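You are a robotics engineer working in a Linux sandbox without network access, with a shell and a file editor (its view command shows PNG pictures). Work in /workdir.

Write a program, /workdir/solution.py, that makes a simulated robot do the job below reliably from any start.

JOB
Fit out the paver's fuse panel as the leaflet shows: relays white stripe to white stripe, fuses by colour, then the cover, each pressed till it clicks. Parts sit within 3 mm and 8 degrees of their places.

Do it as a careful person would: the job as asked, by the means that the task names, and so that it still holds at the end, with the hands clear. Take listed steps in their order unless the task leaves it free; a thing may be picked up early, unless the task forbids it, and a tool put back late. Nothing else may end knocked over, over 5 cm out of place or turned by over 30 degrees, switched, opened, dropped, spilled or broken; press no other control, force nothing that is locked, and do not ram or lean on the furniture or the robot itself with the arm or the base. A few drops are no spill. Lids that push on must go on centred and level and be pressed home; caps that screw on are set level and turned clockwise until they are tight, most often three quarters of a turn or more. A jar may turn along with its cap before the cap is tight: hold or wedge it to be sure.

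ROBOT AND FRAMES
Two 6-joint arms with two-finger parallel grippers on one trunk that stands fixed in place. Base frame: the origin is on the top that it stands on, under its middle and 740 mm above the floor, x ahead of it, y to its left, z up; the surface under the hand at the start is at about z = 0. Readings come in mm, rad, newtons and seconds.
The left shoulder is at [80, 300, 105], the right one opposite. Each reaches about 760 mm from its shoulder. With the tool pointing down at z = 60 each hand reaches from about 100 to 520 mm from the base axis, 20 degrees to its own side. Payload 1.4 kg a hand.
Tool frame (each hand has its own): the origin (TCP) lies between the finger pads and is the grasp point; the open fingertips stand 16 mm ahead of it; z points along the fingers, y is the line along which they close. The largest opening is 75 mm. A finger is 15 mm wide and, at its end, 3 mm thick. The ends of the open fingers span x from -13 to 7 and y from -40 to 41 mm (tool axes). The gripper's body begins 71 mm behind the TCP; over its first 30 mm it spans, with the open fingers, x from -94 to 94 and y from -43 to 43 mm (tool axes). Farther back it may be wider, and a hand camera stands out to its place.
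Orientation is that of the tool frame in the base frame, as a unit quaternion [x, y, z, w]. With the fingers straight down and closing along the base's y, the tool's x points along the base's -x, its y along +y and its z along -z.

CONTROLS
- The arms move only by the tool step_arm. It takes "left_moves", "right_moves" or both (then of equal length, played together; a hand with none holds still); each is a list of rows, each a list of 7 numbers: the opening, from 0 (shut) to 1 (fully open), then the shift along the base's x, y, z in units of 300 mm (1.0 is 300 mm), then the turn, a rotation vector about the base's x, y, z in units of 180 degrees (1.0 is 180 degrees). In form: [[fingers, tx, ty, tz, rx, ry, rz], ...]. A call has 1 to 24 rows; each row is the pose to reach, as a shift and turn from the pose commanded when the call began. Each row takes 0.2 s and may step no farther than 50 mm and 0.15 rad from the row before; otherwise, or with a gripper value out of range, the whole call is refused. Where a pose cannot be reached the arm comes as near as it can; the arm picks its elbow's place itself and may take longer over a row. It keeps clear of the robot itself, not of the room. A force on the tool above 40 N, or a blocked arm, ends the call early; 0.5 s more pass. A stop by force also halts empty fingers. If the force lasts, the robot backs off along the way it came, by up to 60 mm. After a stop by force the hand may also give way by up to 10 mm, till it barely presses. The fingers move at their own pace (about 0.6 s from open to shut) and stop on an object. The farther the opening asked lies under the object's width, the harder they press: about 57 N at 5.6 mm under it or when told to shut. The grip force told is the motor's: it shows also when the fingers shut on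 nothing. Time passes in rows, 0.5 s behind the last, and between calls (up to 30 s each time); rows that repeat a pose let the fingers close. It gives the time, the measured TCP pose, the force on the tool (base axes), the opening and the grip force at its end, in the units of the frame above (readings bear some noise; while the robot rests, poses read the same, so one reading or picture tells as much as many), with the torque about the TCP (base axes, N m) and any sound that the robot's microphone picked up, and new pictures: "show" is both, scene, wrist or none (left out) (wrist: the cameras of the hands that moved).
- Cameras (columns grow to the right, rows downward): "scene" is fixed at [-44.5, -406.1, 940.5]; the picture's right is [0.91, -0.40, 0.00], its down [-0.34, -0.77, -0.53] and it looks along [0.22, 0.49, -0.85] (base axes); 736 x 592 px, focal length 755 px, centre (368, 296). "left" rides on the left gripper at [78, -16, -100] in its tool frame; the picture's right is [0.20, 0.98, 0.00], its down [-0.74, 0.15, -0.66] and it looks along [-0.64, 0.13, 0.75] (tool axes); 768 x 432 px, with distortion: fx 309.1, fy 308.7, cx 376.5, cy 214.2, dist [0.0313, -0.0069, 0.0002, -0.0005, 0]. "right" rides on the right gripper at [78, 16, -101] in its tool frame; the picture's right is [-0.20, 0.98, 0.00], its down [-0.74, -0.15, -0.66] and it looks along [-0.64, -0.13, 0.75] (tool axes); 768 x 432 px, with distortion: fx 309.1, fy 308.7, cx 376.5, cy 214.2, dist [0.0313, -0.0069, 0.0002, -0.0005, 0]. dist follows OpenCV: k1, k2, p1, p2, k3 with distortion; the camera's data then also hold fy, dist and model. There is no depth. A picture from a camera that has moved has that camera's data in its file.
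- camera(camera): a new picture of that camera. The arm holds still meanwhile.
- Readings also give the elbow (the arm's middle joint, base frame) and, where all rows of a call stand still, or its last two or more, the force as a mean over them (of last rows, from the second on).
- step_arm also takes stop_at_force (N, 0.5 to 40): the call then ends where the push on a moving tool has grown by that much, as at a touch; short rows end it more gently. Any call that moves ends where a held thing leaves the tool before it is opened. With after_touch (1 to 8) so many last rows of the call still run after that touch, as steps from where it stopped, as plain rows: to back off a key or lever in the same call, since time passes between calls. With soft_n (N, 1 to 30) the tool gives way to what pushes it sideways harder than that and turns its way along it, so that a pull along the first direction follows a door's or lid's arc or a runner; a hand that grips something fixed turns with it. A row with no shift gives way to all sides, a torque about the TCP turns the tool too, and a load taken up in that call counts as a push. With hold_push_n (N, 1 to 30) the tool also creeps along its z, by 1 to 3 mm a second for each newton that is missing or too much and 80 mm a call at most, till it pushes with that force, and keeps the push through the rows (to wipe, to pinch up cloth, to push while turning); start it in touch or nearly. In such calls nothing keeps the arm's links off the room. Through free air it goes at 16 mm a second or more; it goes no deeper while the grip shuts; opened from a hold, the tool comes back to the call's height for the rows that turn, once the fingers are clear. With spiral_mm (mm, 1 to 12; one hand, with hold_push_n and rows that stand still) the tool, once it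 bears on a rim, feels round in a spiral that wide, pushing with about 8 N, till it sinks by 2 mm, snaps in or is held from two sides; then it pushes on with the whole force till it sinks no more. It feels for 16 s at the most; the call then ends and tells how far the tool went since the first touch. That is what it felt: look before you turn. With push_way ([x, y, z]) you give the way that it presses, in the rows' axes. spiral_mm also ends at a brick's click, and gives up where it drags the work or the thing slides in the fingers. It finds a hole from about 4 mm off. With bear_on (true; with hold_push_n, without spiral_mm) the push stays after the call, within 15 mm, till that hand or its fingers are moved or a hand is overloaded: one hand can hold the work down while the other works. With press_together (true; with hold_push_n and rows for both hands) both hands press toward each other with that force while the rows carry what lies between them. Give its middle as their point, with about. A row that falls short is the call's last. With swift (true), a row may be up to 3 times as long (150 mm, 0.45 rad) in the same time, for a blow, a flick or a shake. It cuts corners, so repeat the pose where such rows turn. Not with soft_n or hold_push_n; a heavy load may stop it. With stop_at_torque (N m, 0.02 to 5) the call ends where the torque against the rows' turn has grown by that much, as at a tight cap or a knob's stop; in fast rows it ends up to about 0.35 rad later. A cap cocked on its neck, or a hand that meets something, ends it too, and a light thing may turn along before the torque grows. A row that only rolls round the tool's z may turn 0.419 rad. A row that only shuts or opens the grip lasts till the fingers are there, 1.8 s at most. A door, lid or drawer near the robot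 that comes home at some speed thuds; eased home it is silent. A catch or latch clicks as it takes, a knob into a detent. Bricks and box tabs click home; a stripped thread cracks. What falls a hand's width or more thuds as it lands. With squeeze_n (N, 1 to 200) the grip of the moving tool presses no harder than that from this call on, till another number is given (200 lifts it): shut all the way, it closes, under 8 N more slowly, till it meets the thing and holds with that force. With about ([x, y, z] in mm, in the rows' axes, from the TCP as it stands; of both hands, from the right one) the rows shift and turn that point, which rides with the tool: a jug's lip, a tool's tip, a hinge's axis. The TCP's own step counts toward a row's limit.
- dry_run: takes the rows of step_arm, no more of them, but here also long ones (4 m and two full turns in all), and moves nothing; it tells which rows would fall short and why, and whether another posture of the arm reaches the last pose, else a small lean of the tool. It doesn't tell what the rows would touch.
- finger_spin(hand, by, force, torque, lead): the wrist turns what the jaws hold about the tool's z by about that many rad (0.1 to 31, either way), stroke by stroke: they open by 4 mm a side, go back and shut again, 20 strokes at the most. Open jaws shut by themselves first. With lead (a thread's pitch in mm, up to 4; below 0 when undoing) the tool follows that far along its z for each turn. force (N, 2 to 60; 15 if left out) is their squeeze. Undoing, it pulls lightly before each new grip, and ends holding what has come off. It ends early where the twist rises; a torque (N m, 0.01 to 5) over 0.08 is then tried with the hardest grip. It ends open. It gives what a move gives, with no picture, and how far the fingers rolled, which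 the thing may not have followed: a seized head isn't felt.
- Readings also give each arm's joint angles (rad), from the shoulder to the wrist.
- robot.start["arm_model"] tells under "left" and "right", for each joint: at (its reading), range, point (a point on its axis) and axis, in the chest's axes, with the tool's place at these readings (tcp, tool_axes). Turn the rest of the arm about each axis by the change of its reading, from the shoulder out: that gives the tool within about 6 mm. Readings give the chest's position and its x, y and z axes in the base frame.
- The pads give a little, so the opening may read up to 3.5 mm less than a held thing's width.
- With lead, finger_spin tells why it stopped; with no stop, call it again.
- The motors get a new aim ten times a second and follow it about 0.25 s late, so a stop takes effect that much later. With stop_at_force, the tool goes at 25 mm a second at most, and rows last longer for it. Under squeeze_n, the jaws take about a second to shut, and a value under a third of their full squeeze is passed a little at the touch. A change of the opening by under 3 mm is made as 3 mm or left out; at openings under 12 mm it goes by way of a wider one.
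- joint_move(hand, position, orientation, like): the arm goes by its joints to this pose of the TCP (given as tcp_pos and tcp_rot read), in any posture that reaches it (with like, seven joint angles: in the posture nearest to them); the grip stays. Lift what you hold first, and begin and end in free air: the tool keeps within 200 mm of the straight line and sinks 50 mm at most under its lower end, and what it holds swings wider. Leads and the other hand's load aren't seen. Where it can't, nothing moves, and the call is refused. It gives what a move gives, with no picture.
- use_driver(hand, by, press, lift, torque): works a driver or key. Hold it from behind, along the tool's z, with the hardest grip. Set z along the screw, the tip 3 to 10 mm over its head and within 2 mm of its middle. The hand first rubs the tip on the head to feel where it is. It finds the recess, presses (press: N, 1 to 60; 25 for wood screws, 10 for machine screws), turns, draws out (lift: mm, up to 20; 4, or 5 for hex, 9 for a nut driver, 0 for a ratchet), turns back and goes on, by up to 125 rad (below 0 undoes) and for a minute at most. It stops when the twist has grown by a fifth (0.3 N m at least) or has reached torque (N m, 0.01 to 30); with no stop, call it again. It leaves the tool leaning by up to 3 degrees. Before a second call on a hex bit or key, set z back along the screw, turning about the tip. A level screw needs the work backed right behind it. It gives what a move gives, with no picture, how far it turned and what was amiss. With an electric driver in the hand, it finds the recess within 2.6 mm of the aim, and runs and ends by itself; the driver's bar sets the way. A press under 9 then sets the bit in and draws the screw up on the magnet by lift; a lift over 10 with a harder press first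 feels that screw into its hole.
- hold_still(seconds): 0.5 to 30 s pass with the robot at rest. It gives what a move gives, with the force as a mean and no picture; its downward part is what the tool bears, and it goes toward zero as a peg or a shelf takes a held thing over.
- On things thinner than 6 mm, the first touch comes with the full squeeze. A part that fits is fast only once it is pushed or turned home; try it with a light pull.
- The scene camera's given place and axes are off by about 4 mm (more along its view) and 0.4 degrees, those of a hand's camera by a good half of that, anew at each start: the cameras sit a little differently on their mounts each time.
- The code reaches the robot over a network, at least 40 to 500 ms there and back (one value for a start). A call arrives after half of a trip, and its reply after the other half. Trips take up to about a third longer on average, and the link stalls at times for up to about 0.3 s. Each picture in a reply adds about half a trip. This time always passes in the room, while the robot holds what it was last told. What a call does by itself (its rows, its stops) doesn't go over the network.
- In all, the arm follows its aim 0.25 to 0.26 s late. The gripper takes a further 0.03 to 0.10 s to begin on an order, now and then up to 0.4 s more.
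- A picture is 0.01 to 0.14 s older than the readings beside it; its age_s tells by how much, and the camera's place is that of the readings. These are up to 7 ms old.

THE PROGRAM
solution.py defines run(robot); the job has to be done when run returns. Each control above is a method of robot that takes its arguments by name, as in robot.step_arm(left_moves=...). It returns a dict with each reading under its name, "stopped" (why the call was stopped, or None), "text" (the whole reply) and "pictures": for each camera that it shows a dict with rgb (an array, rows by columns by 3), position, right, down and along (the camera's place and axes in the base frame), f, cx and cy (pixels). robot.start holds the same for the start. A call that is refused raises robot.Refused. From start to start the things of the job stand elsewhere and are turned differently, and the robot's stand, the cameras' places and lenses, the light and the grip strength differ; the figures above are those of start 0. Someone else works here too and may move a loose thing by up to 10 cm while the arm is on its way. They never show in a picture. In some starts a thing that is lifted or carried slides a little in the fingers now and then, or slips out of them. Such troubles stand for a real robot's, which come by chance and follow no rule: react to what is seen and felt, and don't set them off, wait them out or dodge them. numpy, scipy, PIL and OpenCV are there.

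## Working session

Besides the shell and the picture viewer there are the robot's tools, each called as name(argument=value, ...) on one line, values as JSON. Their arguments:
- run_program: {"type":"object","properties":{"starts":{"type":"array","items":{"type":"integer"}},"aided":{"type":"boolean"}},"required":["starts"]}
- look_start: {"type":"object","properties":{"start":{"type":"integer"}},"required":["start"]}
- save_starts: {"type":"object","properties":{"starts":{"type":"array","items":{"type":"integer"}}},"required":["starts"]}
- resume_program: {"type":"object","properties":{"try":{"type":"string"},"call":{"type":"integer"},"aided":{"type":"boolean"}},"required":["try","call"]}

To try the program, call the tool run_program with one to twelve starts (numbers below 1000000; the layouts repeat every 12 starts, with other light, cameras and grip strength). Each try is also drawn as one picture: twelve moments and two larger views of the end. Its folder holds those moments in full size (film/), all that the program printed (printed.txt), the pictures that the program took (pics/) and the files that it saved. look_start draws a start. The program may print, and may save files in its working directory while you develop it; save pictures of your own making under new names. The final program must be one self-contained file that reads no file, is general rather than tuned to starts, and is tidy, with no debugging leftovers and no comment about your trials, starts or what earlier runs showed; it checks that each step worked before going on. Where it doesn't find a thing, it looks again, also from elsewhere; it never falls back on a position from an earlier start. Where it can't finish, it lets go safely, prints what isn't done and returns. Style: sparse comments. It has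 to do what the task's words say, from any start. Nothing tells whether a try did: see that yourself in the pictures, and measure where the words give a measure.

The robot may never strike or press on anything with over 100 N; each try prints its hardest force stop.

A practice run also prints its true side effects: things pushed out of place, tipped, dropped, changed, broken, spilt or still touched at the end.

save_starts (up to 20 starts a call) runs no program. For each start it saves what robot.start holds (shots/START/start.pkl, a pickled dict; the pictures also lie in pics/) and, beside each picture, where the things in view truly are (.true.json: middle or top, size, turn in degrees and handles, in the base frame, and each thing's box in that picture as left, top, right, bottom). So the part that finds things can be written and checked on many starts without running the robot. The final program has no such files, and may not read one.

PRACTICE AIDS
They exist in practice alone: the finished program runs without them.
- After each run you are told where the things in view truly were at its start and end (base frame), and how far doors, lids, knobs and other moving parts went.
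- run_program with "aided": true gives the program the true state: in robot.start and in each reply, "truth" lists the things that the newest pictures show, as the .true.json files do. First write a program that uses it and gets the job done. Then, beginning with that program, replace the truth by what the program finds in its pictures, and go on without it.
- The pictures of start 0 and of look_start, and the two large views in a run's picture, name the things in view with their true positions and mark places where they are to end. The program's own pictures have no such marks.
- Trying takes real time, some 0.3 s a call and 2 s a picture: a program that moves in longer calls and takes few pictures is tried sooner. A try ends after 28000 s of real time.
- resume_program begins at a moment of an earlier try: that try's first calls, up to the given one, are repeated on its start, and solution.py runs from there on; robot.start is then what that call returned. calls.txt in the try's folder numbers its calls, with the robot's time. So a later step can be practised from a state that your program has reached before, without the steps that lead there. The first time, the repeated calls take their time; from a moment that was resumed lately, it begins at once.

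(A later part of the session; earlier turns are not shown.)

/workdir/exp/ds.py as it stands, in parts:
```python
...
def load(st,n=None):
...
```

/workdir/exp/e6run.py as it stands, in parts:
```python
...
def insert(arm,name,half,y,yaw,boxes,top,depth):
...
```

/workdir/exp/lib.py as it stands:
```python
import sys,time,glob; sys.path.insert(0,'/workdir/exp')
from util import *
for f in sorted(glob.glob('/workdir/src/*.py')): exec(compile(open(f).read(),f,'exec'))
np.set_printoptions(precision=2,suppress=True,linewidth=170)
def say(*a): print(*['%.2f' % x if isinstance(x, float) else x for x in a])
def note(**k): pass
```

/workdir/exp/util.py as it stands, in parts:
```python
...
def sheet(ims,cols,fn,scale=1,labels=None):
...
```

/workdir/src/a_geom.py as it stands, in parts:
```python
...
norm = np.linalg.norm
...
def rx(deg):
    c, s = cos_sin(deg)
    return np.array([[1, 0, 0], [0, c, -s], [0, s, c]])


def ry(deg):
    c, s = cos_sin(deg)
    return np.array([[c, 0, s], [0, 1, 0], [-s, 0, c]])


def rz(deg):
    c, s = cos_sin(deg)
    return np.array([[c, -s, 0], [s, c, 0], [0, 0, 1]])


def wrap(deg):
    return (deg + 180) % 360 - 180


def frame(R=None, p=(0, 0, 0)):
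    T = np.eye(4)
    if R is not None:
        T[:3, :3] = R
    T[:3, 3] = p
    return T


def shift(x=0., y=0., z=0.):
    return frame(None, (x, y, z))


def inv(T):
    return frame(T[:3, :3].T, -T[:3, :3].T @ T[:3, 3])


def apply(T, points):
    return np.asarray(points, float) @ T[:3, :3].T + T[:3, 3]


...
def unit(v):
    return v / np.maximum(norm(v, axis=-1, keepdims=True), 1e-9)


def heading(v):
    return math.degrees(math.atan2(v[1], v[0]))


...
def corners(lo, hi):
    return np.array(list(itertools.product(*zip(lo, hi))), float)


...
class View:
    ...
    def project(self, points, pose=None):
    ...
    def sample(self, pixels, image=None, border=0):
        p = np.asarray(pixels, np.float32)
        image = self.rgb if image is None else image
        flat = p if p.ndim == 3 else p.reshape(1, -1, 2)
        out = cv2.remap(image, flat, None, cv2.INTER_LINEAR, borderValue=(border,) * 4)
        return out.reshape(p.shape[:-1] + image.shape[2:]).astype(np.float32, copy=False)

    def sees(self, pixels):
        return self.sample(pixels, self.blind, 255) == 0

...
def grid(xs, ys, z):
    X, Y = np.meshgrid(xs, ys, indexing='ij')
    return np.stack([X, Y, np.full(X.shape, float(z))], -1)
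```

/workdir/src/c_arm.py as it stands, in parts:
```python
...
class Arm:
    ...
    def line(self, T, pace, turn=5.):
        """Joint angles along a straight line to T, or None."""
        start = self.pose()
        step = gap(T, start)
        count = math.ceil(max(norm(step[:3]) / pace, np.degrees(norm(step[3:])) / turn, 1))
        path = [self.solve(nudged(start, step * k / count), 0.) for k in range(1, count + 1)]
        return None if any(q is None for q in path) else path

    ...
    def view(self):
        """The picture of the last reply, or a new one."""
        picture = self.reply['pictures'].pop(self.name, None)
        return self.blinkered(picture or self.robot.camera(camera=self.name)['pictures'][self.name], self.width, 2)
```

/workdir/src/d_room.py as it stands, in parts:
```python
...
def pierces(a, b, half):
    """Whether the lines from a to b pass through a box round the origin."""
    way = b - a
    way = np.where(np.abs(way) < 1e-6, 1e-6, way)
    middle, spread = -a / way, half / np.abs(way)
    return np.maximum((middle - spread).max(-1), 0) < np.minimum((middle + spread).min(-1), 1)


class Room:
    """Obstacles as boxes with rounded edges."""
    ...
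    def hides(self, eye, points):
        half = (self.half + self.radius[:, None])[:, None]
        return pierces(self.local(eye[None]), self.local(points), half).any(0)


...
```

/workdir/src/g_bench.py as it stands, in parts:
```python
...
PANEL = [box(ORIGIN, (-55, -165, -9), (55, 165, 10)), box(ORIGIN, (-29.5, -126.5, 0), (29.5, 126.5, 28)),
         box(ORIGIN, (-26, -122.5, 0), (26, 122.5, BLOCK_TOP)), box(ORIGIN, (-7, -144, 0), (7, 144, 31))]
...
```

View /workdir/v/a.png

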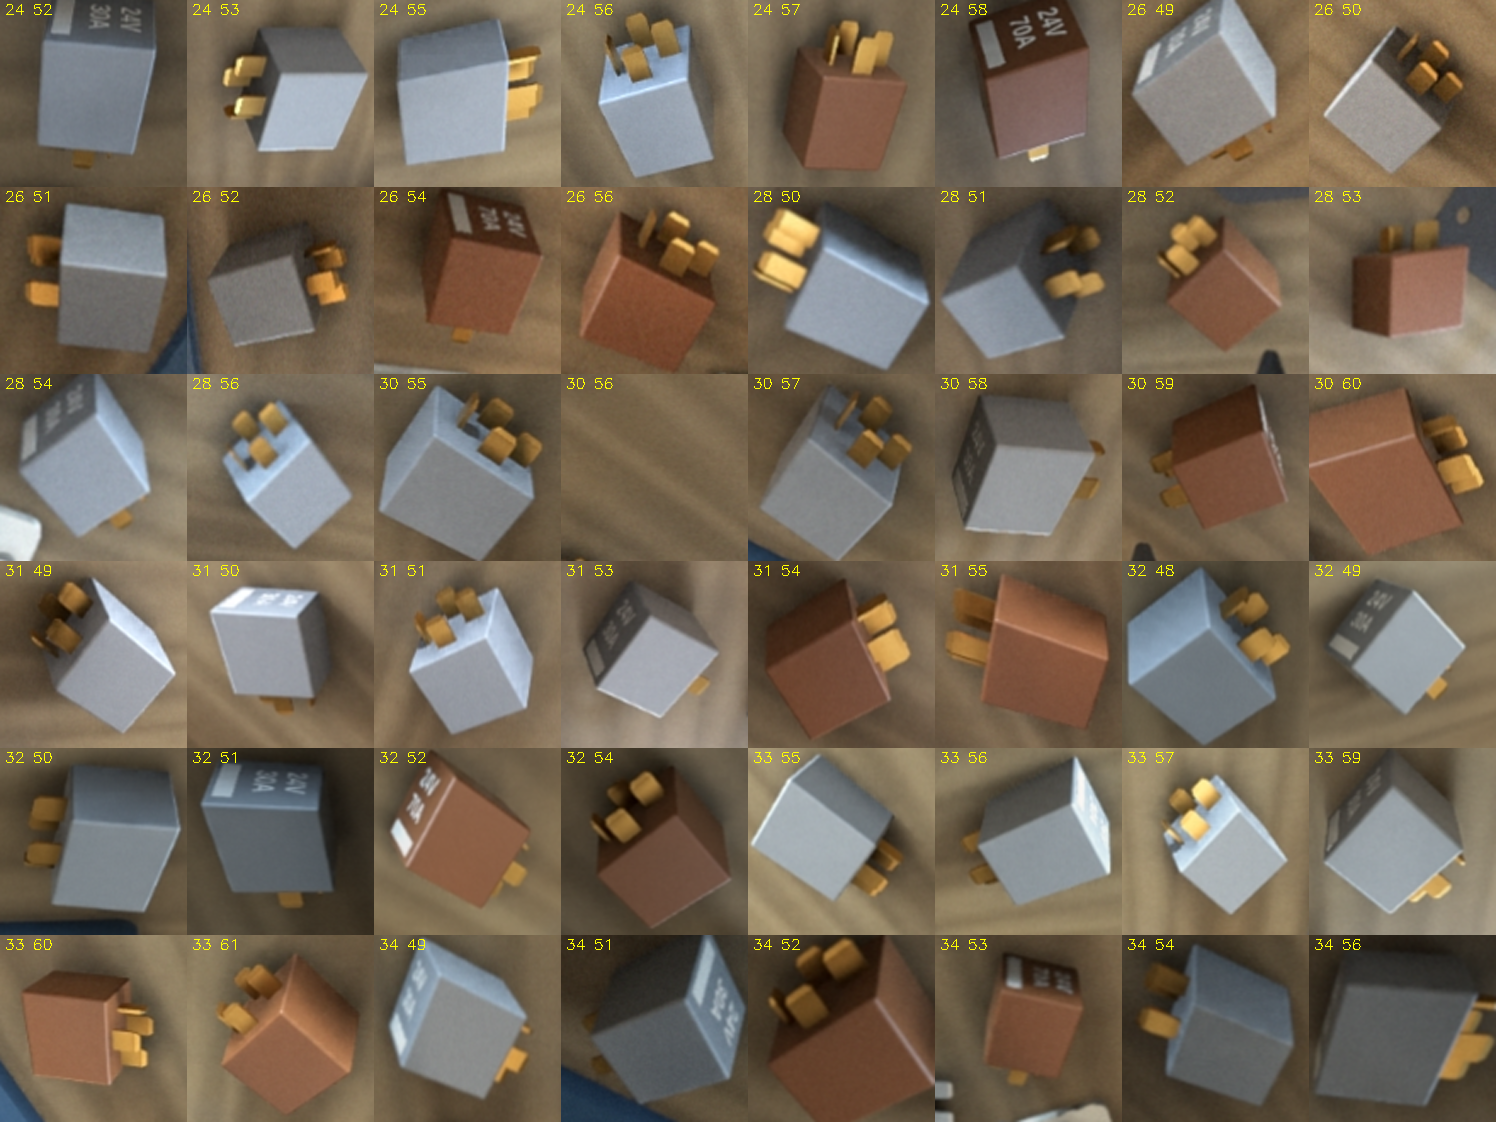

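View /workdir/v/b.png

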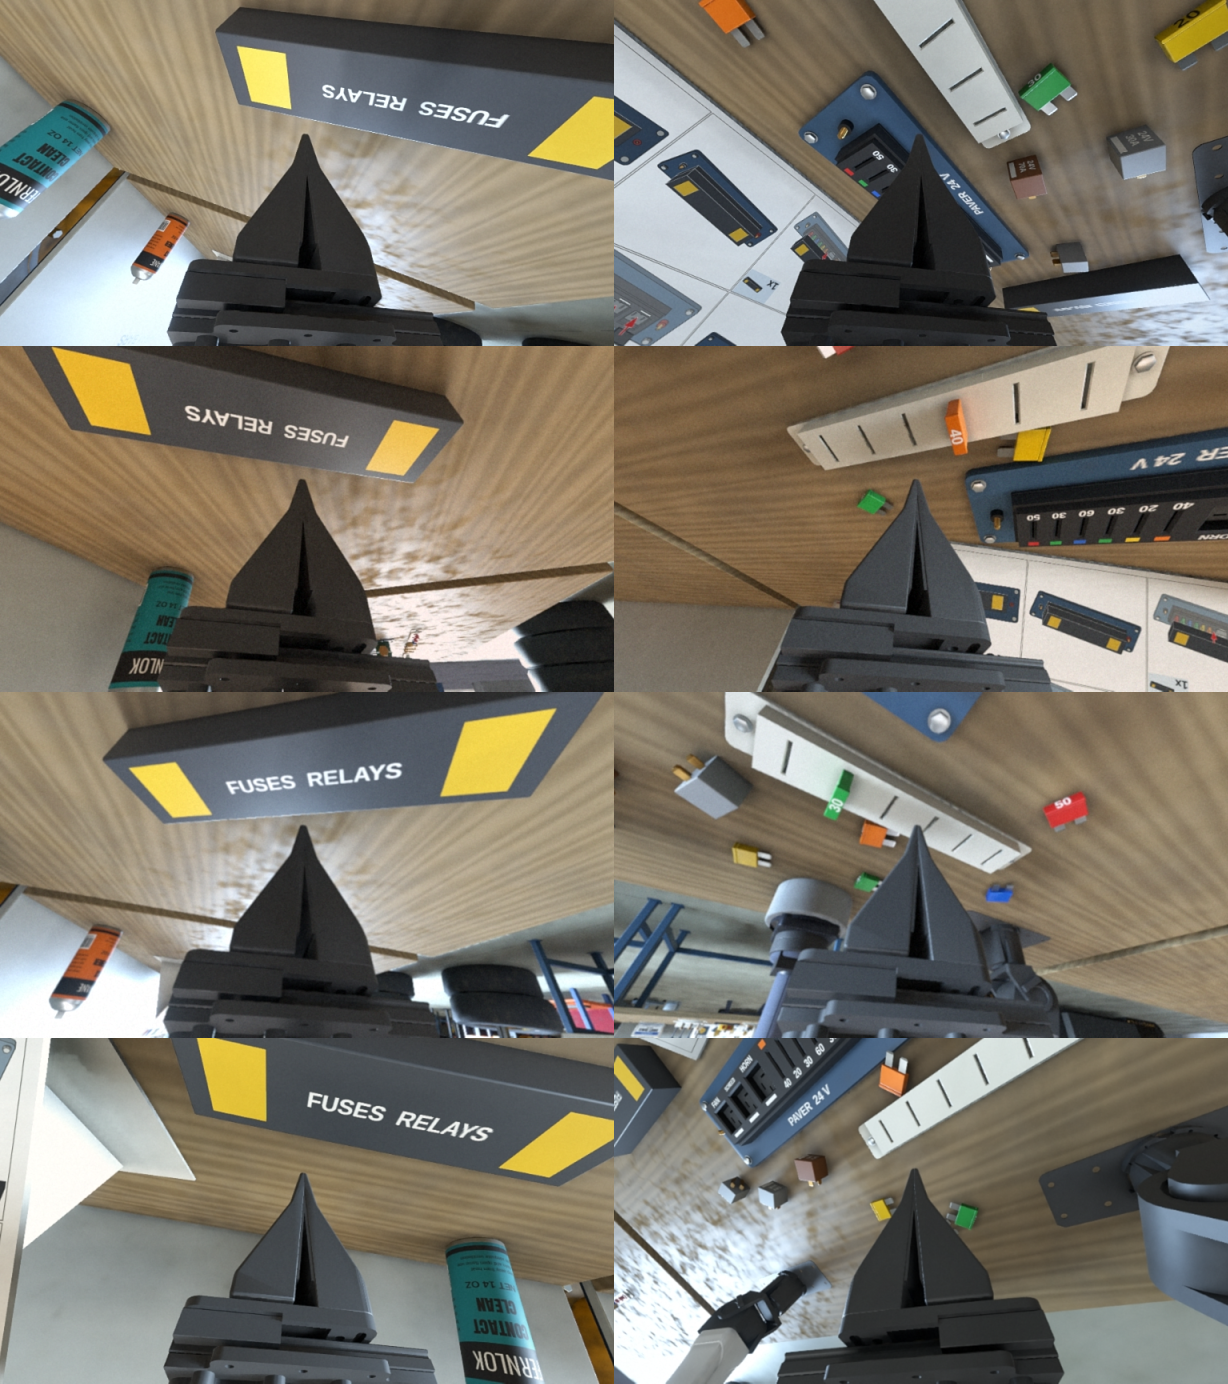

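```bash
cd /workdir && cat > src/e_fit.py <<'E'


# ---------------------------------------------------------------- shapes in pictures

def ramp(value, none, full):
    return np.clip((value - none) / (full - none), 0, 1)


def paint_masks(view, window=np.s_[:, :]):
    """For each paint, a function that tells how much each pixel looks like it."""
    def tints(rgb):
        r, g, b = np.moveaxis(np.log(rgb.astype(np.float32) + 4), -1, 0)
        return r - g, b - g, g, .55 * r + .28 * g - .83 * b, .83 * r - 1.38 * g + .55 * b

    _, _, light, warm, off = tints(view.rgb[::6, ::6])
    wood = (warm > .12) & (warm < .6) & (np.abs(off + .03) < .1) & (light > 3.9)
    usual = [np.median(v[wood]) if wood.sum() > 200 else d for v, d in ((light, 4.75), (warm, .27), (off, -.03))]
    red, blue, light, warm, off = tints(cv2.GaussianBlur(view.rgb[window], (0, 0), .8))
    light, warm, off = light - usual[0], warm - usual[1], off - usual[2]
    neutral = ramp(warm, -.08, -.18) * ramp(np.abs(off), .16, .1) * ramp(blue, .36, .26)
    return dict(
        red=lambda: ramp(red, .5, .7) * ramp(blue, -.55, -.38),
        orange=lambda: ramp(red, .36, .48) * ramp(blue, -.45, -.62),
        yellow=lambda: ramp(blue, -.52, -.72) * ramp(np.abs(red - .14), .26, .16),
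        green=lambda: ramp(red, -.18, -.38) * ramp(blue, 0, -.16),
        blue=lambda: ramp(blue, .34, .5),
        brown=lambda: ramp(off, .045, .1) * ramp(off, .42, .3) * ramp(warm, .7, .45),
        grey=lambda: neutral * ramp(light, -.95, -.65),
        brass=lambda: ramp(blue, -.42, -.62) * ramp(np.abs(red - .27), .28, .18),
        steel=lambda: ramp(warm, -.02, -.14) * ramp(np.abs(off), .2, .12) * ramp(blue, .36, .26),
        pale=lambda: ramp(warm, -.02, -.12) * ramp(np.abs(off), .16, .1) * ramp(light, -.05, .2),
        dark=lambda: ramp(warm, -.05, -.15) * ramp(np.abs(off), .2, .12) * ramp(light, .35, 0),
        ink=lambda: light)


def outline(points, front, back, pace):
    """The edges round a face as (from, to, its normal, the next face's normal), cut into short runs."""
    points = np.array(points, float)
    if np.cross(points[1] - points[0], points[2] - points[1]) @ front < 0:
        points = points[::-1]
    edges = []
    for a, b in zip(points, np.roll(points, -1, 0)):
        stops = np.linspace(a, b, math.ceil(norm(b - a) / pace) + 1)
        beyond = unit(np.cross(b - a, front)) if back is None else back
        edges += [(c, d, front, beyond) for c, d in zip(stops, stops[1:])]
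    return edges


def face(lo, hi, axis, level):
    points = corners(np.delete(lo, axis), np.delete(hi, axis))[[0, 1, 3, 2]]
    return np.insert(points, axis, level, axis=1)


def solid(lo, hi, pace):
    faces = [(face(lo, hi, k, end[k]), way * np.eye(3)[k]) for k in range(3) for way, end in ((-1, lo), (1, hi))]
    return [e for points, normal in faces for e in outline(points, normal, None, pace) if tuple(e[2]) > tuple(e[3])]


def plate(lo, hi, pace, sides=2):
    """A rectangle that shows from both sides, or is printed on a top face."""
    axis = int(np.argmin(np.subtract(hi, lo)))
    return outline(face(lo, hi, axis, lo[axis]), np.eye(3)[axis], np.eye(3)[axis] * (1 - sides), pace)


class Shape:
    """A box-like body with its edges by paint; the body's own paint is None."""

    def __init__(self, lo, hi, pieces, bottom=None):
        self.lo, self.hi = np.array(lo, float), np.array(hi, float)
        self.middle, self.half = (self.lo + self.hi) / 2, (self.hi - self.lo) / 2
        self.bottom = lo[2] if bottom is None else bottom
        self.paints = [paint for paint, _, _ in pieces]
        self.ends = np.cumsum([0] + [len(edges) for _, _, edges in pieces])
        self.weight = np.concatenate([np.full(len(edges), weight) for _, weight, edges in pieces])
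        self.a, self.b, self.front, self.back = map(np.array, zip(*[e for _, _, edges in pieces for e in edges]))
        self.inside = self.middle + self.half * np.vstack([corners((-.7,) * 3, (.7,) * 3), .6 * np.eye(3), -.6 * np.eye(3)])
        self.radius = norm(self.a - self.middle, axis=1).max()


class Evidence:
    """What one view shows round a point, made ready to rate poses of a shape."""

    def __init__(self, view, shape, colour, point, slack=15., floor=-50.):
        self.view, self.shape, self.colour, self.floor = view, shape, colour, floor
        self.scale = view.f[0] / max(norm(point - view.pose[:3, 3]), 60.)
        reach = shape.radius + slack
        pixels = view.project(point + corners((-reach, -reach, -min(reach, 45)), (reach, reach, min(reach, 45))))
        self.corner = np.clip(pixels.min(0), 0, view.size - 16).astype(int)
        far = np.clip(pixels.max(0), self.corner + 16, view.size).astype(int)
        window = np.s_[self.corner[1]:far[1], self.corner[0]:far[0]]
        self.clear = (view.blind[window] == 0).astype(np.float32)
        masks = paint_masks(view, window)
        self.masks = [masks[paint or colour]().astype(np.float32) for paint in shape.paints]
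        image = cv2.GaussianBlur(view.rgb[window].astype(np.float32), (0, 0), .8)
        gx, gy = (cv2.Sobel(image, -1, 1 - k, k) / 8 for k in (0, 1))
        doubled = np.dstack([(gx * gx - gy * gy).sum(2), 2 * (gx * gy).sum(2)])
        peak = cv2.dilate(norm(doubled, axis=2), np.ones((5, 5))) + (2 + .025 * image.mean(2)) ** 2
        self.edges = doubled * (self.clear / peak)[..., None]
        self.fields = {}

    def field(self, blur):
        """Per paint: edge directions and the slope of its mask, softened to reach about `blur` mm."""
        if blur not in self.fields:
            sigma = max(blur * self.scale, .5)
            gain = math.hypot(sigma, 1.) * self.clear[..., None]
            edges = cv2.GaussianBlur(self.edges, (0, 0), sigma)
            soft = [cv2.GaussianBlur(mask, (0, 0), sigma) for mask in self.masks]
            self.fields[blur] = [np.dstack([edges, cv2.Sobel(m, -1, 1, 0) * .3, cv2.Sobel(m, -1, 0, 1) * .3]) * gain
                                 for m in soft], np.dstack([(soft[0] - .5) * self.clear, self.clear])
        return self.fields[blur]

    def rate(self, poses, blur):
        """For each pose: outline matched and outline in view (mm), and how the body's inside agrees."""
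        shape, view, (fields, body) = self.shape, self.view, self.field(blur)
        R, p = poses[:, :3, :3], poses[:, None, :3, 3]
        eye = (view.pose[:3, 3] - p) @ R
        middles = (shape.a + shape.b) / 2
        sight = eye - middles
        front, back = ((sight * normal).sum(-1) > 0 for normal in (shape.front, shape.back))
        a, b, inside = (points @ R.transpose(0, 2, 1) + p for points in (shape.a, shape.b, shape.inside))
        shown = (front | back) & (a[..., 2] + b[..., 2] > 2 * self.floor)
        extra = np.s_[:, shape.ends[1]:]
        shown[extra] &= ~pierces(eye - shape.middle, middles[None][extra] - shape.middle, shape.half - .3)
        a, b = view.project(a), view.project(b)
        at, way = (a + b) / 2 - self.corner, unit(b - a)
        seen = np.hstack([view.sample(at[:, i:j], field) for field, i, j in zip(fields, shape.ends, shape.ends[1:])])
        x, y = way[..., 0], way[..., 1]
        match = (seen[..., 0] * (y * y - x * x) - seen[..., 1] * 2 * x * y
                 + .6 * (seen[..., 2] * y - seen[..., 3] * x) * (1. * front - back))
        length = norm(np.cross(shape.b - shape.a, unit(sight)), axis=-1) * shown * shape.weight
        filled = view.sample(view.project(inside) - self.corner, body)
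        return (length * match).sum(1), (length * view.sample(at, self.clear)).sum(1), filled.mean(1)


def rating(evidence, poses, blur):
    total = np.zeros(len(poses))
    for part in np.array_split(np.arange(len(poses)), len(poses) // 400 + 1):
        for one in evidence:
            matched, _, filled = one.rate(poses[part], blur)
            total[part] += min(one.scale, 1.6) * (matched + (2 + 1.5 * blur) * one.shape.radius * filled[:, 0])
    return total


def quality(evidence, pose):
    """The share of the outline that is found, of the body that has its paint, and that is in view."""
    matched, length, filled = (sum(np.array(v) * min(one.scale, 1.6) for v, one in zip(column, evidence))[0]
                               for column in zip(*[one.rate(pose[None], .6) for one in evidence]))
    weight = sum(min(one.scale, 1.6) for one in evidence)
    return matched / max(length, 1.), filled[0] / max(filled[1], 1e-3) + .5, filled[1] / weight


def varied(pose, pivot, axes, steps):
    """The pose shifted (mm) and turned (degrees) about one of its points by each step."""
    turns = Rotation.from_rotvec(np.radians(steps[:, 3:]) @ axes.T).as_matrix()
    out = np.tile(np.eye(4), (len(steps), 1, 1))
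    out[:, :3, :3] = turns @ pose[:3, :3]
    out[:, :3, 3] = apply(pose, pivot) + steps[:, :3] @ axes.T - out[:, :3, :3] @ pivot
    return out


def refine(evidence, pose, spread, blurs=(2., 1., .4), axes=np.eye(3), hold=.3):
    """The best pose near a given one, and its rating; `spread` tells how free it is each way."""
    rng, pivot, spread = np.random.default_rng(0), evidence[0].shape.middle, np.array(spread, float)
    count = 14 * np.count_nonzero(spread)
    weights = np.log(count // 4 + .5) - np.log(np.arange(count // 4) + 1)
    weights /= weights.sum()
    mean, cover = np.zeros(6), np.eye(6)
    for blur in blurs:
        for _ in range(5):
            draws = rng.normal(size=(count // 2, 6)) @ np.linalg.cholesky(cover).T
            draws = np.vstack([draws, -draws])
            tried = (mean + draws) * (spread > 0)
            rates = rating(evidence, varied(pose, pivot, axes, tried * spread), blur) - hold * (tried ** 2).sum(1)
            best = draws[np.argsort(-rates)[:len(weights)]] * (spread > 0)
            mean, cover = mean + weights @ best, .25 * cover + .8 * best.T * weights @ best + 1e-6 * np.eye(6)
    pose = varied(pose, pivot, axes, mean[None] * spread)
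    return pose[0], rating(evidence, pose, blurs[-1])[0]


def best_seeds(evidence, seeds, count, blur):
    """The likeliest poses among the seeds, no two of them alike."""
    shape, chosen = evidence[0].shape, []
    seeds = seeds[np.argsort(-rating(evidence, seeds, blur))]
    while len(seeds) and len(chosen) < count:
        chosen.append(seeds[0])
        apart = (seeds - seeds[0])[:, :3] @ np.c_[corners(shape.lo, shape.hi), np.ones(8)].T
        seeds = seeds[norm(apart, axis=1).max(1) > 12]
    return chosen
E
cat > src/f_parts.py <<'E'


# ---------------------------------------------------------------- the parts
# A part's frame: the middle of its head, z up when it is fitted, x across the panel.

def prong(x, y, half_x, half_y, top, bottom):
    edges = plate((x - half_x, y - half_y, bottom), (x + half_x, y + half_y, top), 4.5)
    return [e for e in edges if min(e[0][2], e[1][2]) < top - .1]


FUSE = Shape((-14.5, -4.2, -21.6), (14.5, 4.2, 0), [
    (None, 1., solid((-14.5, -4.2, -21.6), (14.5, 4.2, 0), 6.)),
    ('steel', .8, [e for x in (-8.2, 8.2) for e in prong(x, 0, 4, 0, -21.6, -34)])], -34.)
RELAY = Shape((-14, -14, -26.5), (14, 14, 0), [
    (None, 1., solid((-14, -14, -26.5), (14, 14, 0), 6.)),
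    ('brass', .7, [e for pin in ((-8, 0, 0, 3.15), (8, 0, 3.15, 0), (0, 8.4, 3.15, 0), (0, -8.4, 3.15, 0))
                   for e in prong(*pin, -26.5, -38.3)]),
    ('ink', .7, plate((-11.5, -10, 0), (-7.5, 10, 0), 5., 1))], -38.3)
COVER = Shape((-29.5, -126.5, -36), (29.5, 126.5, 0), [
    (None, .6, solid((-29.5, -126.5, -36), (29.5, 126.5, 0), 15.)),
    ('yellow', 1., [e for y in (-98, 98) for e in plate((-22, y - 17, 0), (22, y + 17, 0), 9., 1)])])
RACK = Shape((-17, -116, -18), (17, 116, 0), [(None, 1., solid((-17, -116, -18), (17, 116, 0), 20.))])
LEAFLET = Shape((0, -210, -1), (300, 210, 0), [(None, 1., plate((0, -210, 0), (300, 210, 0), 25., 1))])
E
cat > exp/v5.py <<'E'
exec(open('/workdir/exp/ds.py').read())
def draw(view,shape,pose,size=120,zoom=2,centre=None):
    c=view.project(apply(pose,shape.middle)) if centre is None else centre
    M=np.array([[zoom,0,size*zoom/2-c[0]*zoom],[0,zoom,size*zoom/2-c[1]*zoom]])
    im=cv2.warpAffine(np.ascontiguousarray(view.rgb[:,:,::-1]),M,(int(size*zoom),)*2,flags=cv2.INTER_CUBIC)
    eye=apply(inv(pose),view.pose[:3,3]); mid=(shape.a+shape.b)/2; s=eye-mid
    vis=((s*shape.front).sum(1)>0)|((s*shape.back).sum(1)>0)
    vis[shape.ends[1]:]&=~pierces(eye-shape.middle,mid[shape.ends[1]:]-shape.middle,shape.half-.3)
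    for a,b in zip(shape.a[vis],shape.b[vis]):
        a,b=[(view.project(apply(pose,p))@M[:,:2].T+M[:,2])*16 for p in (a*.75+b*.25,a*.25+b*.75)]
        if max(np.abs(a).max(),np.abs(b).max())<1e5: cv2.line(im,tuple(a.astype(int).tolist()),tuple(b.astype(int).tolist()),(255,0,255),1,cv2.LINE_AA,4)
    return im
def good_views(views,p,n=4):
    out=[]
    for v in views:
        if (p-v.pose[:3,3])@v.pose[:3,2]<40: continue
        if v.sees(v.project(p+corners((-12,-12,0),(12,12,0)))).all() and not Room(PANEL[:3]).hides(v.pose[:3,3],p[None])[0]: out.append(v)
    return sorted(out,key=lambda v:norm(v.pose[:3,3]-p)/unit(v.pose[:3,3]-p)[2]**.5)[:n]
def lying(shape,p,yaws,rests):
    out=[]
    for R in rests:
        for yaw in yaws:
            Q=rz(yaw)@R; out.append(frame(Q,p-Q@shape.middle))
    return np.array(out)
if __name__=='__main__' and sys.argv[0].endswith('v5.py'):
  ims=[];fits=[]
  for st in map(int,sys.argv[1:]):
    D=load(st)
    for t in D['things']:
        kind=t['name'].split()[-1]
        if kind not in('fuse','relay'): continue
        shape=FUSE if kind=='fuse' else RELAY; p=apply(D['true'],t['centre'])
        vs=good_views(D['views'],p)
        t0=time.time()
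        ev=[Evidence(v,shape,t['name'].split()[0],p) for v in vs]
        rests=[rx(90)] if p[2]<20 else [np.eye(3)]
        seeds=np.concatenate([lying(shape,p+(dx,dy,6*(p[2]>20)),range(0,360,15),rests) for dx in (-6,-3,0,3,6) for dy in (-6,-3,0,3,6)])
        res=[refine(ev,s,(2,2,2,6,6,6)) for s in best_seeds(ev,seeds,3,2.)]
        P,r=max(res,key=lambda x:x[1])
        c=apply(P,(0,0,shape.bottom/2))
        print(st,t['name'][:9].ljust(9),c-p,'yaw %.1f'%wrap(heading(-P[:3,2])-t['yaw']-heading(D['true'][:3,0])),'tilt',np.degrees(np.arcsin(P[2,[0,2]])),np.array([x[1] for x in res]).round(),np.array(quality(ev,P)),'%.1fs'%(time.time()-t0))
        ims+=[draw(v,shape,P,100,1.85) for v in vs[:2]]; fits.append((st,t['name'],P,[v.i for v in vs]))
  sheet(ims[:48],8,'v/a.png'); pickle.dump(fits,open('exp/fits.pkl','wb'))
E
python3 exp/v5.py 24 26 31
```

```text
24 orange fu [ 0.82  0.93 -0.95] yaw -1.0 tilt [-0.93  2.14] [857. 661. 858.] [0.76 0.89 1.  ] 0.4s
24 yellow fu [ 0.17 -0.   -0.1 ] yaw 0.1 tilt [0.4  2.46] [911. 685. 330.] [0.73 0.81 1.  ] 0.4s
24 green fus [-0.01 -0.16 -1.1 ] yaw 0.2 tilt [2.16 2.44] [1153.  951. 1121.] [0.9 1.  1. ] 0.4s
24 blue fuse [ 0.76  0.62 -0.22] yaw -63.5 tilt [-1.52 88.3 ] [654. 654. 652.] [0.68 0.8  1.  ] 0.4s
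24 green fus [ 0.04  0.59 -0.14] yaw 0.7 tilt [ 0.25 -2.91] [991. 791. 341.] [0.74 1.   1.  ] 0.4s
24 red fuse  [ 0.98  0.62 -1.39] yaw 1.3 tilt [1.83 2.39] [975. 768. 975.] [0.81 1.   1.  ] 0.4s
24 grey rela [ 0.41 -0.44 -0.89] yaw -0.4 tilt [ 0.21 -0.44] [906. 861. 836.] [0.53 0.96 1.  ] 0.6s
24 brown rel [-0.47  0.36  0.35] yaw 0.3 tilt [ 0.55 -2.09] [936. 856. 878.] [0.54 0.92 1.  ] 0.6s
24 grey rela [-0.47 -0.47 -1.44] yaw -1.6 tilt [-1.93  5.03] [1147.  949.  935.] [0.64 1.   1.  ] 0.6s
26 orange fu [ 0.13 -0.84  0.33] yaw -26.2 tilt [ 1.   87.75] [654. 654. 654.] [0.7  0.65 1.  ] 0.5s
26 yellow fu [ 0.31  0.2  -0.5 ] yaw 0.3 tilt [-0.76  2.7 ] [1062.  795. 1061.] [0.77 0.97 1.  ] 0.5s
26 green fus [-0.65 -0.31  0.14] yaw -0.4 tilt [-1.91  3.7 ] [1150.  917.  367.] [0.84 0.93 1.  ] 0.5s
26 blue fuse [ 0.39  0.09 -0.62] yaw -0.3 tilt [-1.05 -0.31] [869. 675. 253.] [0.77 0.82 1.  ] 0.4s
26 green fus [-0.23 -0.43 -0.22] yaw -0.9 tilt [0.8  2.12] [983. 763. 425.] [0.84 0.99 1.  ] 0.4s
26 red fuse  [-0.66  0.56  0.45] yaw -0.3 tilt [0.42 0.23] [1061.  855.  439.] [0.84 0.99 1.  ] 0.4s
26 grey rela [ 0.46 -0.29  0.59] yaw -0.9 tilt [-0.03  6.68] [1038.  821.  796.] [0.64 0.95 1.  ] 0.7s
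26 brown rel [-0.39 -0.51 -0.45] yaw 0.6 tilt [ 1.02 -0.71] [934. 901. 842.] [0.52 0.9  1.  ] 0.7s
26 grey rela [-1.24  0.39  0.6 ] yaw 0.7 tilt [1.73 4.87] [1062. 1005.  922.] [0.59 0.99 1.  ] 0.7s
31 orange fu [-0.15 -0.49 -0.18] yaw -0.2 tilt [-0.29 -1.35] [1125.  853.  430.] [0.92 1.   1.  ] 0.4s
31 yellow fu [-0.28  0.2  -0.68] yaw -178.8 tilt [  2.31 -13.19] [1017.  822. 1028.] [0.79 0.99 1.  ] 0.5s
31 green fus [ 0.18 -0.28 -1.55] yaw -0.1 tilt [1.44 2.96] [1023.  830. 1023.] [0.77 0.99 1.  ] 0.5s
31 blue fuse [-0.07  1.1  -0.71] yaw 14.2 tilt [-2.55 10.57] [645. 566. 645.] [0.6  0.85 1.  ] 0.4s
31 green fus [ 0.3   0.38 -1.28] yaw -0.0 tilt [-0.83  4.31] [1087.  863.  409.] [0.81 1.   1.  ] 0.5s
31 red fuse  [ 1.07  0.46 -0.23] yaw -0.4 tilt [-0.15 -1.18] [981. 824. 980.] [0.8  0.98 1.  ] 0.5s
31 brown rel [ 0.39  0.69 -1.42] yaw 0.1 tilt [0.2 3. ] [1139.  947.  938.] [0.62 1.   1.  ] 0.7s
31 grey rela [-2.05  1.82  0.6 ] yaw 0.4 tilt [ 0.5  -0.16] [958. 942. 867.] [0.54 0.96 1.  ] 0.7s
31 grey rela [-0.74  0.17 -1.22] yaw 0.3 tilt [-0.    3.69] [979. 840. 851.] [0.61 0.93 1.  ] 0.7s
```

View /workdir/v/a.png

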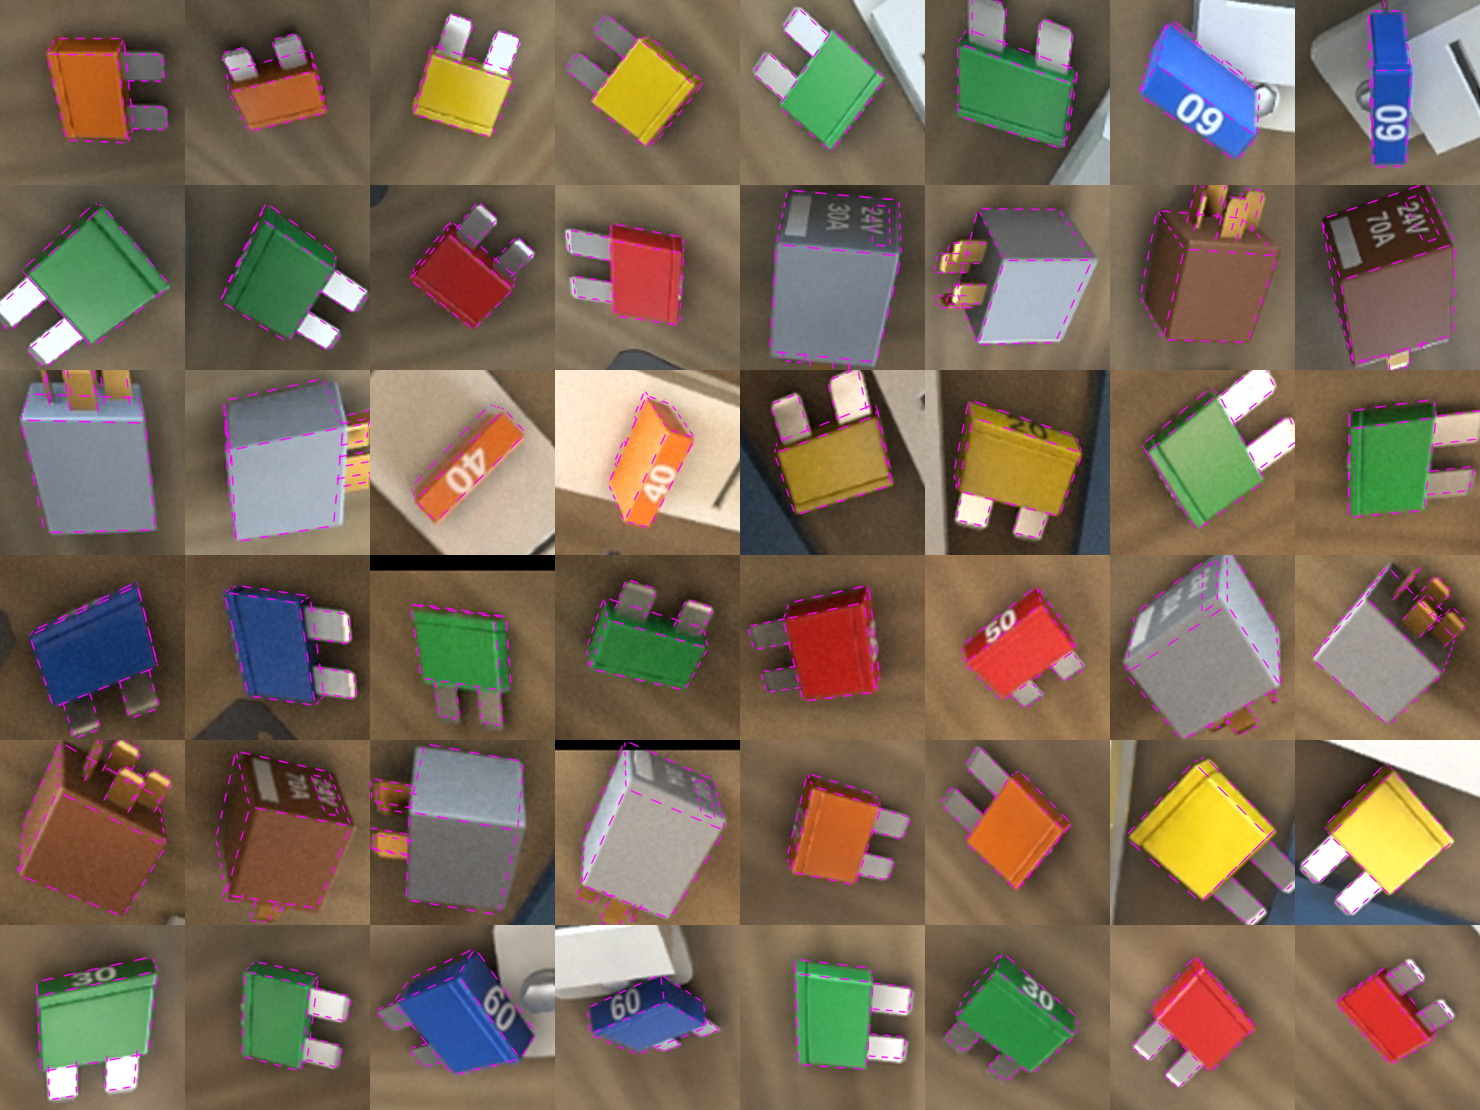

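```bash
cd /workdir && cat > exp/v6.py <<'E'
exec(open('/workdir/exp/v5.py').read())
def mkfuse(d):
    w,t,L,bx,bw,B=d
    return Shape((-w,-t,-L),(w,t,0),[(None,1.,solid((-w,-t,-L),(w,t,0),5.)),('steel',.8,[e for x in(-bx,bx) for e in prong(x,0,bw,0,-L,-B)])],-B)
def mkrelay(d):
    w,t,L,B,x0,x1,x2,y2,pw,s0,s1,sh=d
    return Shape((-w,-t,-L),(w,t,0),[(None,1.,solid((-w,-t,-L),(w,t,0),6.2)),('brass',.7,[e for pin in((x0,0,0,pw),(x1,0,pw,0),(x2,y2,pw,0),(x2,-y2,pw,0)) for e in prong(*pin,-L,-B)]),('ink',.7,plate((s0,-sh,0),(s1,sh,0),6.,1))],-B)
def mkcover(d):
    w,t,L,x,y0,y1=d
    return Shape((-w,-t,-L),(w,t,0),[(None,.6,solid((-w,-t,-L),(w,t,0),15.5)),('yellow',1.,[e for a,b in((y0,y1),(-y1,-y0)) for e in plate((-x,a,0),(x,b,0),10.,1)])])
kind=sys.argv[1]
mk,d={'fuse':(mkfuse,[14.5,4.2,21.6,8.2,4,34]),'relay':(mkrelay,[14,14,26.5,38.3,-8,8,0,8.4,3.15,-11.5,-7.5,10]),'cover':(mkcover,[29.5,126.5,36,22,80,116])}[kind]
d=np.array(d,float); shape=mk(d); items=[]
for st in (24,26,28,30,31,32,33,34):
    D=load(st)
    for t in D['things']:
        p=apply(D['true'],t['centre'])
        if t['name'].split()[-1]!=kind or (p[2]>5 and kind=='fuse'): continue
        if kind=='fuse' and len(items)>=(st-23)*2: continue
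        vs=good_views(D['views'],p,3)
        ev=[Evidence(v,shape,'dark' if kind=='cover' else t['name'].split()[0],p) for v in vs]
        rest=np.eye(3) if kind=='cover' else rx(-90)
        seeds=np.concatenate([lying(shape,p+(dx,dy,0),range(0,360,15) if kind!='cover' else [t['yaw']+90,t['yaw']],[rest]) for dx in (-6,-3,0,3,6) for dy in (-6,-3,0,3,6)])
        P,r=max([refine(ev,s,(2,2,1,2,2,6)) for s in best_seeds(ev,seeds,2,2.)],key=lambda x:x[1])
        if quality(ev,P)[0]>.4: items.append([ev,P,[P]*len(ev)])
print(len(items))
def total(d):
    s=mk(d); r=0
    for ev,P,Ps in items:
        for e,Q in zip(ev,Ps):
            e.shape=s; m,l,_=e.rate(Q[None],.3); r+=(m[0]-.5*l[0])*min(e.scale,1.6)
    return r
for it in range(4):
    for k in range(len(d)):
        steps=np.array([-1.5,-.8,-.4,-.2,0,.2,.4,.8,1.5])*(2 if it==0 else 1)
        d[k]+=steps[np.argmax([total(d+s*np.eye(len(d))[k]) for s in steps])]
    print(d,total(d))
    for item in items:
        item[1]=refine(item[0],item[1],(1,1,1,2,2,2),(1.,.3))[0]
        item[2]=[refine([e],item[1],(.5,.5,.2,.3,.3,.3),(.5,.3),hold=2)[0] for e in item[0]]
s=mk(d)
print('z',np.mean([apply(i[1],s.middle)[2] for i in items]),'tilt',np.mean([np.degrees(np.arcsin(i[1][2,2])) for i in items]))
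sheet([draw(e.view,s,Q,*((90,2.7) if kind!='cover' else (400,.9))) for ev,P,Ps in items for e,Q in list(zip(ev,Ps))[:1]][:12 if kind!='cover' else 4],6,f'v/{kind}.png')
E
(python3 exp/v6.py fuse; python3 exp/v6.py cover) > /tmp/o1 2>&1 & python3 exp/v6.py relay; wait; cat /tmp/o1; python3 -c "
import cv2,numpy as np
ims=[cv2.imread(f'/workdir/v/{k}.png') for k in ('relay','cover')]
cv2.imwrite('/workdir/v/a.png',np.vstack([i[:,:1440] for i in ims]))"
```

```text
23
[ 14.    14.    26.9   35.3   -5.     6.4    0.     8.4    3.15 -11.9   -7.1    9.6 ] 2100.5532679932107
[ 14.    14.    27.3   34.9   -4.6    6.4    0.2    8.8    3.15 -12.1   -7.3   11.1 ] 4025.064223452735
[ 14.    14.    27.5   33.4   -3.1    6.     0.2    8.8    3.15 -12.3   -7.5   11.3 ] 4721.030303263241
[ 14.    14.    27.7   31.9   -3.1    4.5    0.4    8.4    2.75 -12.5   -7.5   10.9 ] 5269.286199647424
z 13.846050479873359 tilt 1.0678356245472418
22
[14.1  3.8 21.6  8.2  4.4 34.4] 5528.238313325616
[14.3  3.6 21.6  8.2  4.4 34.6] 7459.309486177399
[14.3  3.6 21.6  8.2  4.4 34.6] 7581.591083705562
[14.3  3.6 21.6  8.2  4.4 34.6] 7576.019584497862
z 4.133855339993086 tilt 1.5068210903883748
8
[ 29.1 127.3  36.4  22.   79.6 114.4] 5194.5060948437
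[ 29.1 127.5  36.4  22.   79.6 114. ] 7908.929000919652
[ 29.1 127.5  36.4  22.   79.6 114. ] 7987.805289334629
[ 29.1 127.5  36.4  22.   79.6 114. ] 7990.151138221104
z 17.453300103962825 tilt 89.42697108567205
```

View /workdir/v/a.png

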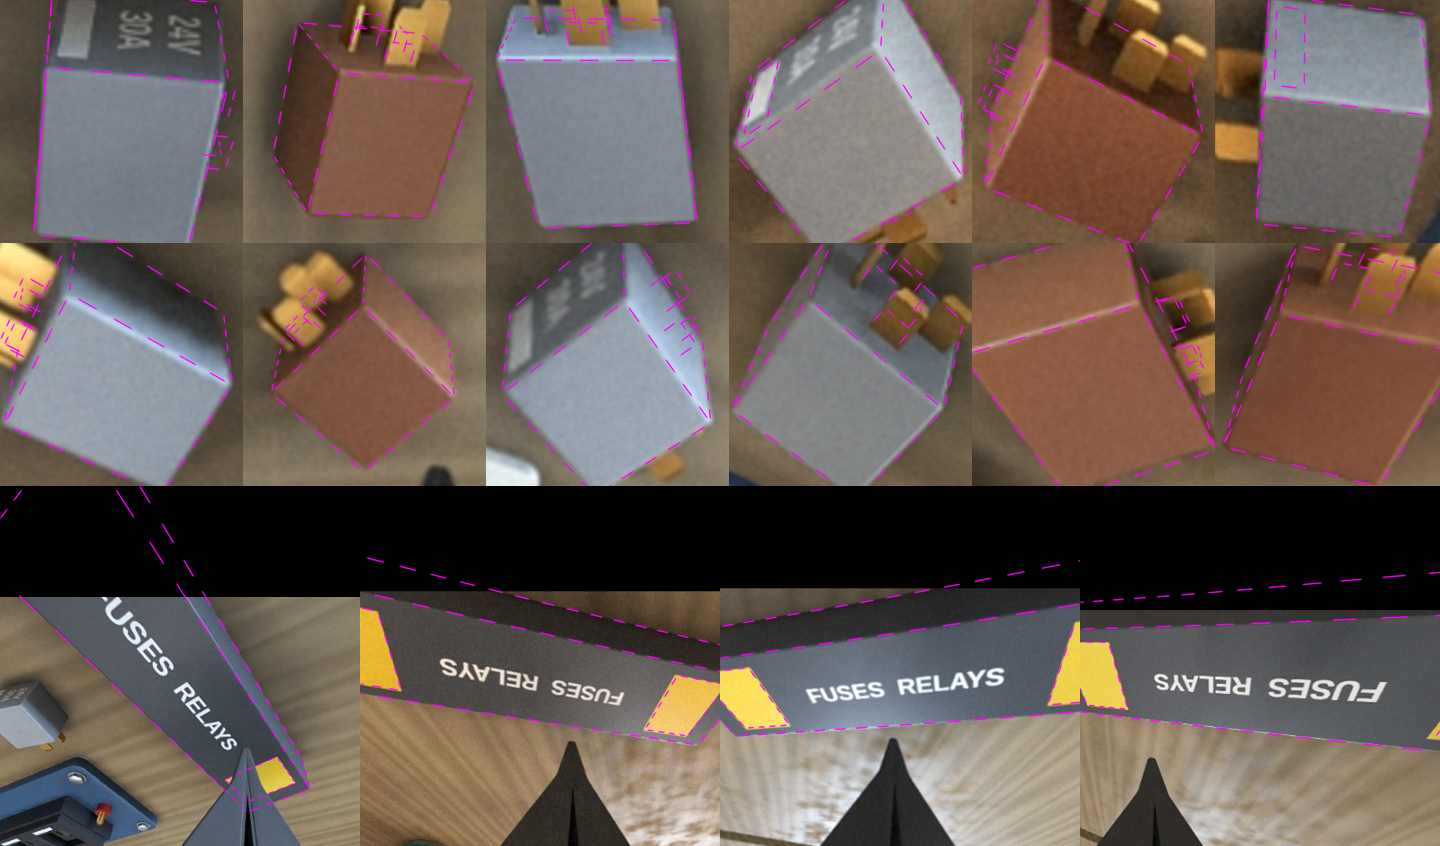

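```bash
cd /workdir && sed -i "s/range(0,360,15) if kind!='cover' else/[t['yaw']+90+heading(D['true'][:3,0])] if kind!='cover' else/; s/r+=(m\[0\]-.5\*l\[0\])/r+=(m[0]-.3*l[0])/; s/\[14,14,26.5,38.3,-8,8,0,8.4,3.15,-11.5,-7.5,10\]/[14,14,26.5,38.3,-8,8,0,8.4,3.15,-12.2,-7.3,11]/" exp/v6.py && python3 exp/v6.py relay
```

```text
23
[ 14.    14.    28.1   36.7  -11.     6.4    0.     8.8    3.15 -12.2   -7.3   10.6 ] 8126.555835978752
[ 13.8   14.    28.3   37.1  -10.6    6.     0.     8.8    3.15 -12.4   -7.3   10.6 ] 11362.551916724988
[ 13.8   14.    28.3   37.3  -10.4    6.     0.     8.6    3.15 -12.4   -7.3   10.4 ] 11768.168868865183
[ 13.8   14.    28.5   37.5  -10.4    6.     0.     8.6    3.15 -12.4   -7.3   10.4 ] 11870.509743560571
z 13.749742698073987 tilt 0.2292989667848595
```

View /workdir/v/relay.png

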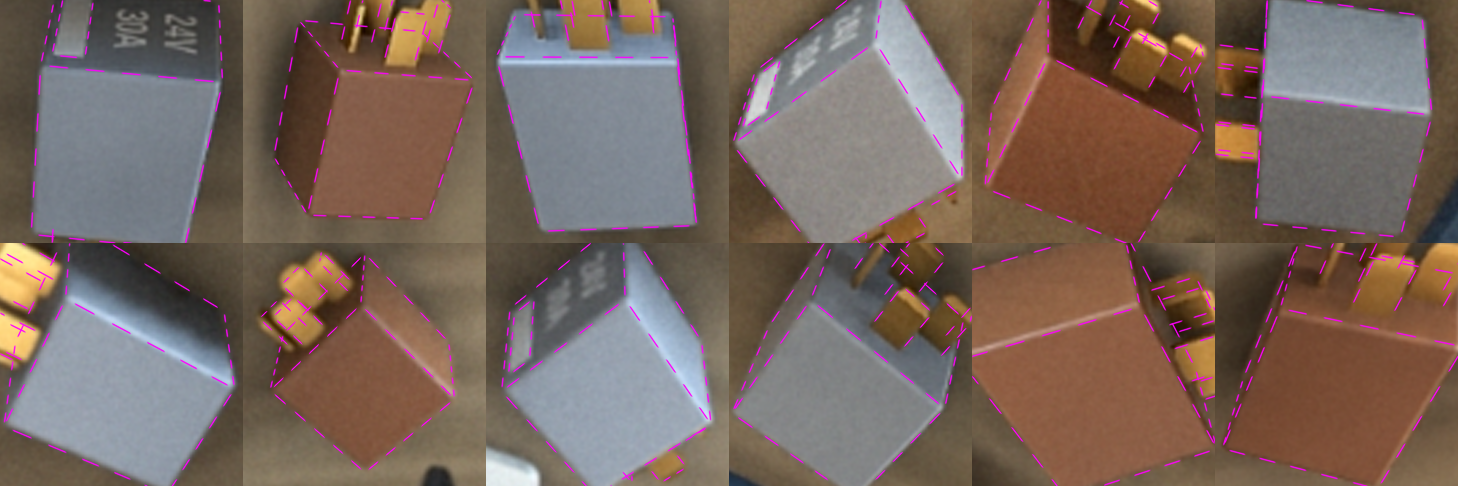

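```bash
cd /workdir && cat > exp/v7.py <<'E'
exec(open('/workdir/exp/v5.py').read())
best=[]
for st in (24,26,28,30,31,32,33,34):
    D=load(st)
    t=[t for t in D['things'] if 'leaflet' in t['name']][0]
    if st==24: print(t)
    W=D['true']@frame(rz(t['yaw']+90),(*t['centre'][:2],0))@shift(-96)@frame(ry(-60))
    for v in D['views']:
        pts=apply(W,grid(np.arange(320,-20,-.4),np.arange(230,-230,-.4),0))
        c=apply(W,(220,0,0)); 
        ok=v.sees(v.project(pts[::20,::20]))&((pts[::20,::20]-v.pose[:3,3])@v.pose[:3,2]>20)
        best.append((ok[3:22,15:42].mean()*unit(v.pose[:3,3]-c)@W[:3,2]/norm(c-v.pose[:3,3]),st,v,W))
best.sort(key=lambda b:-b[0])
ims=[]
for _,st,v,W in best[:2]:
    pts=apply(W,grid(np.arange(320,-20,-.6),np.arange(230,-230,-.6),0))
    ims.append(v.sample(v.project(pts)).astype(np.uint8)[:,:,::-1]); print(st,v.i)
sheet(ims,2,'v/a.png')
E
python3 exp/v7.py; ls start0/pics pics | head -30
```

```text
{'name': 'fuse panel leaflet', 'centre': [534.0, -21.0, 133.0], 'size': [420.0, 193.0, 265.0], 'yaw': -96.0, 'tilt': 0, 'foot_top_z': [0.0, 265.0]}
24 36
28 38
pics:

start0/pics:
000_left.json
000_left.png
000_right.json
000_right.png
000_scene.json
000_scene.png
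```

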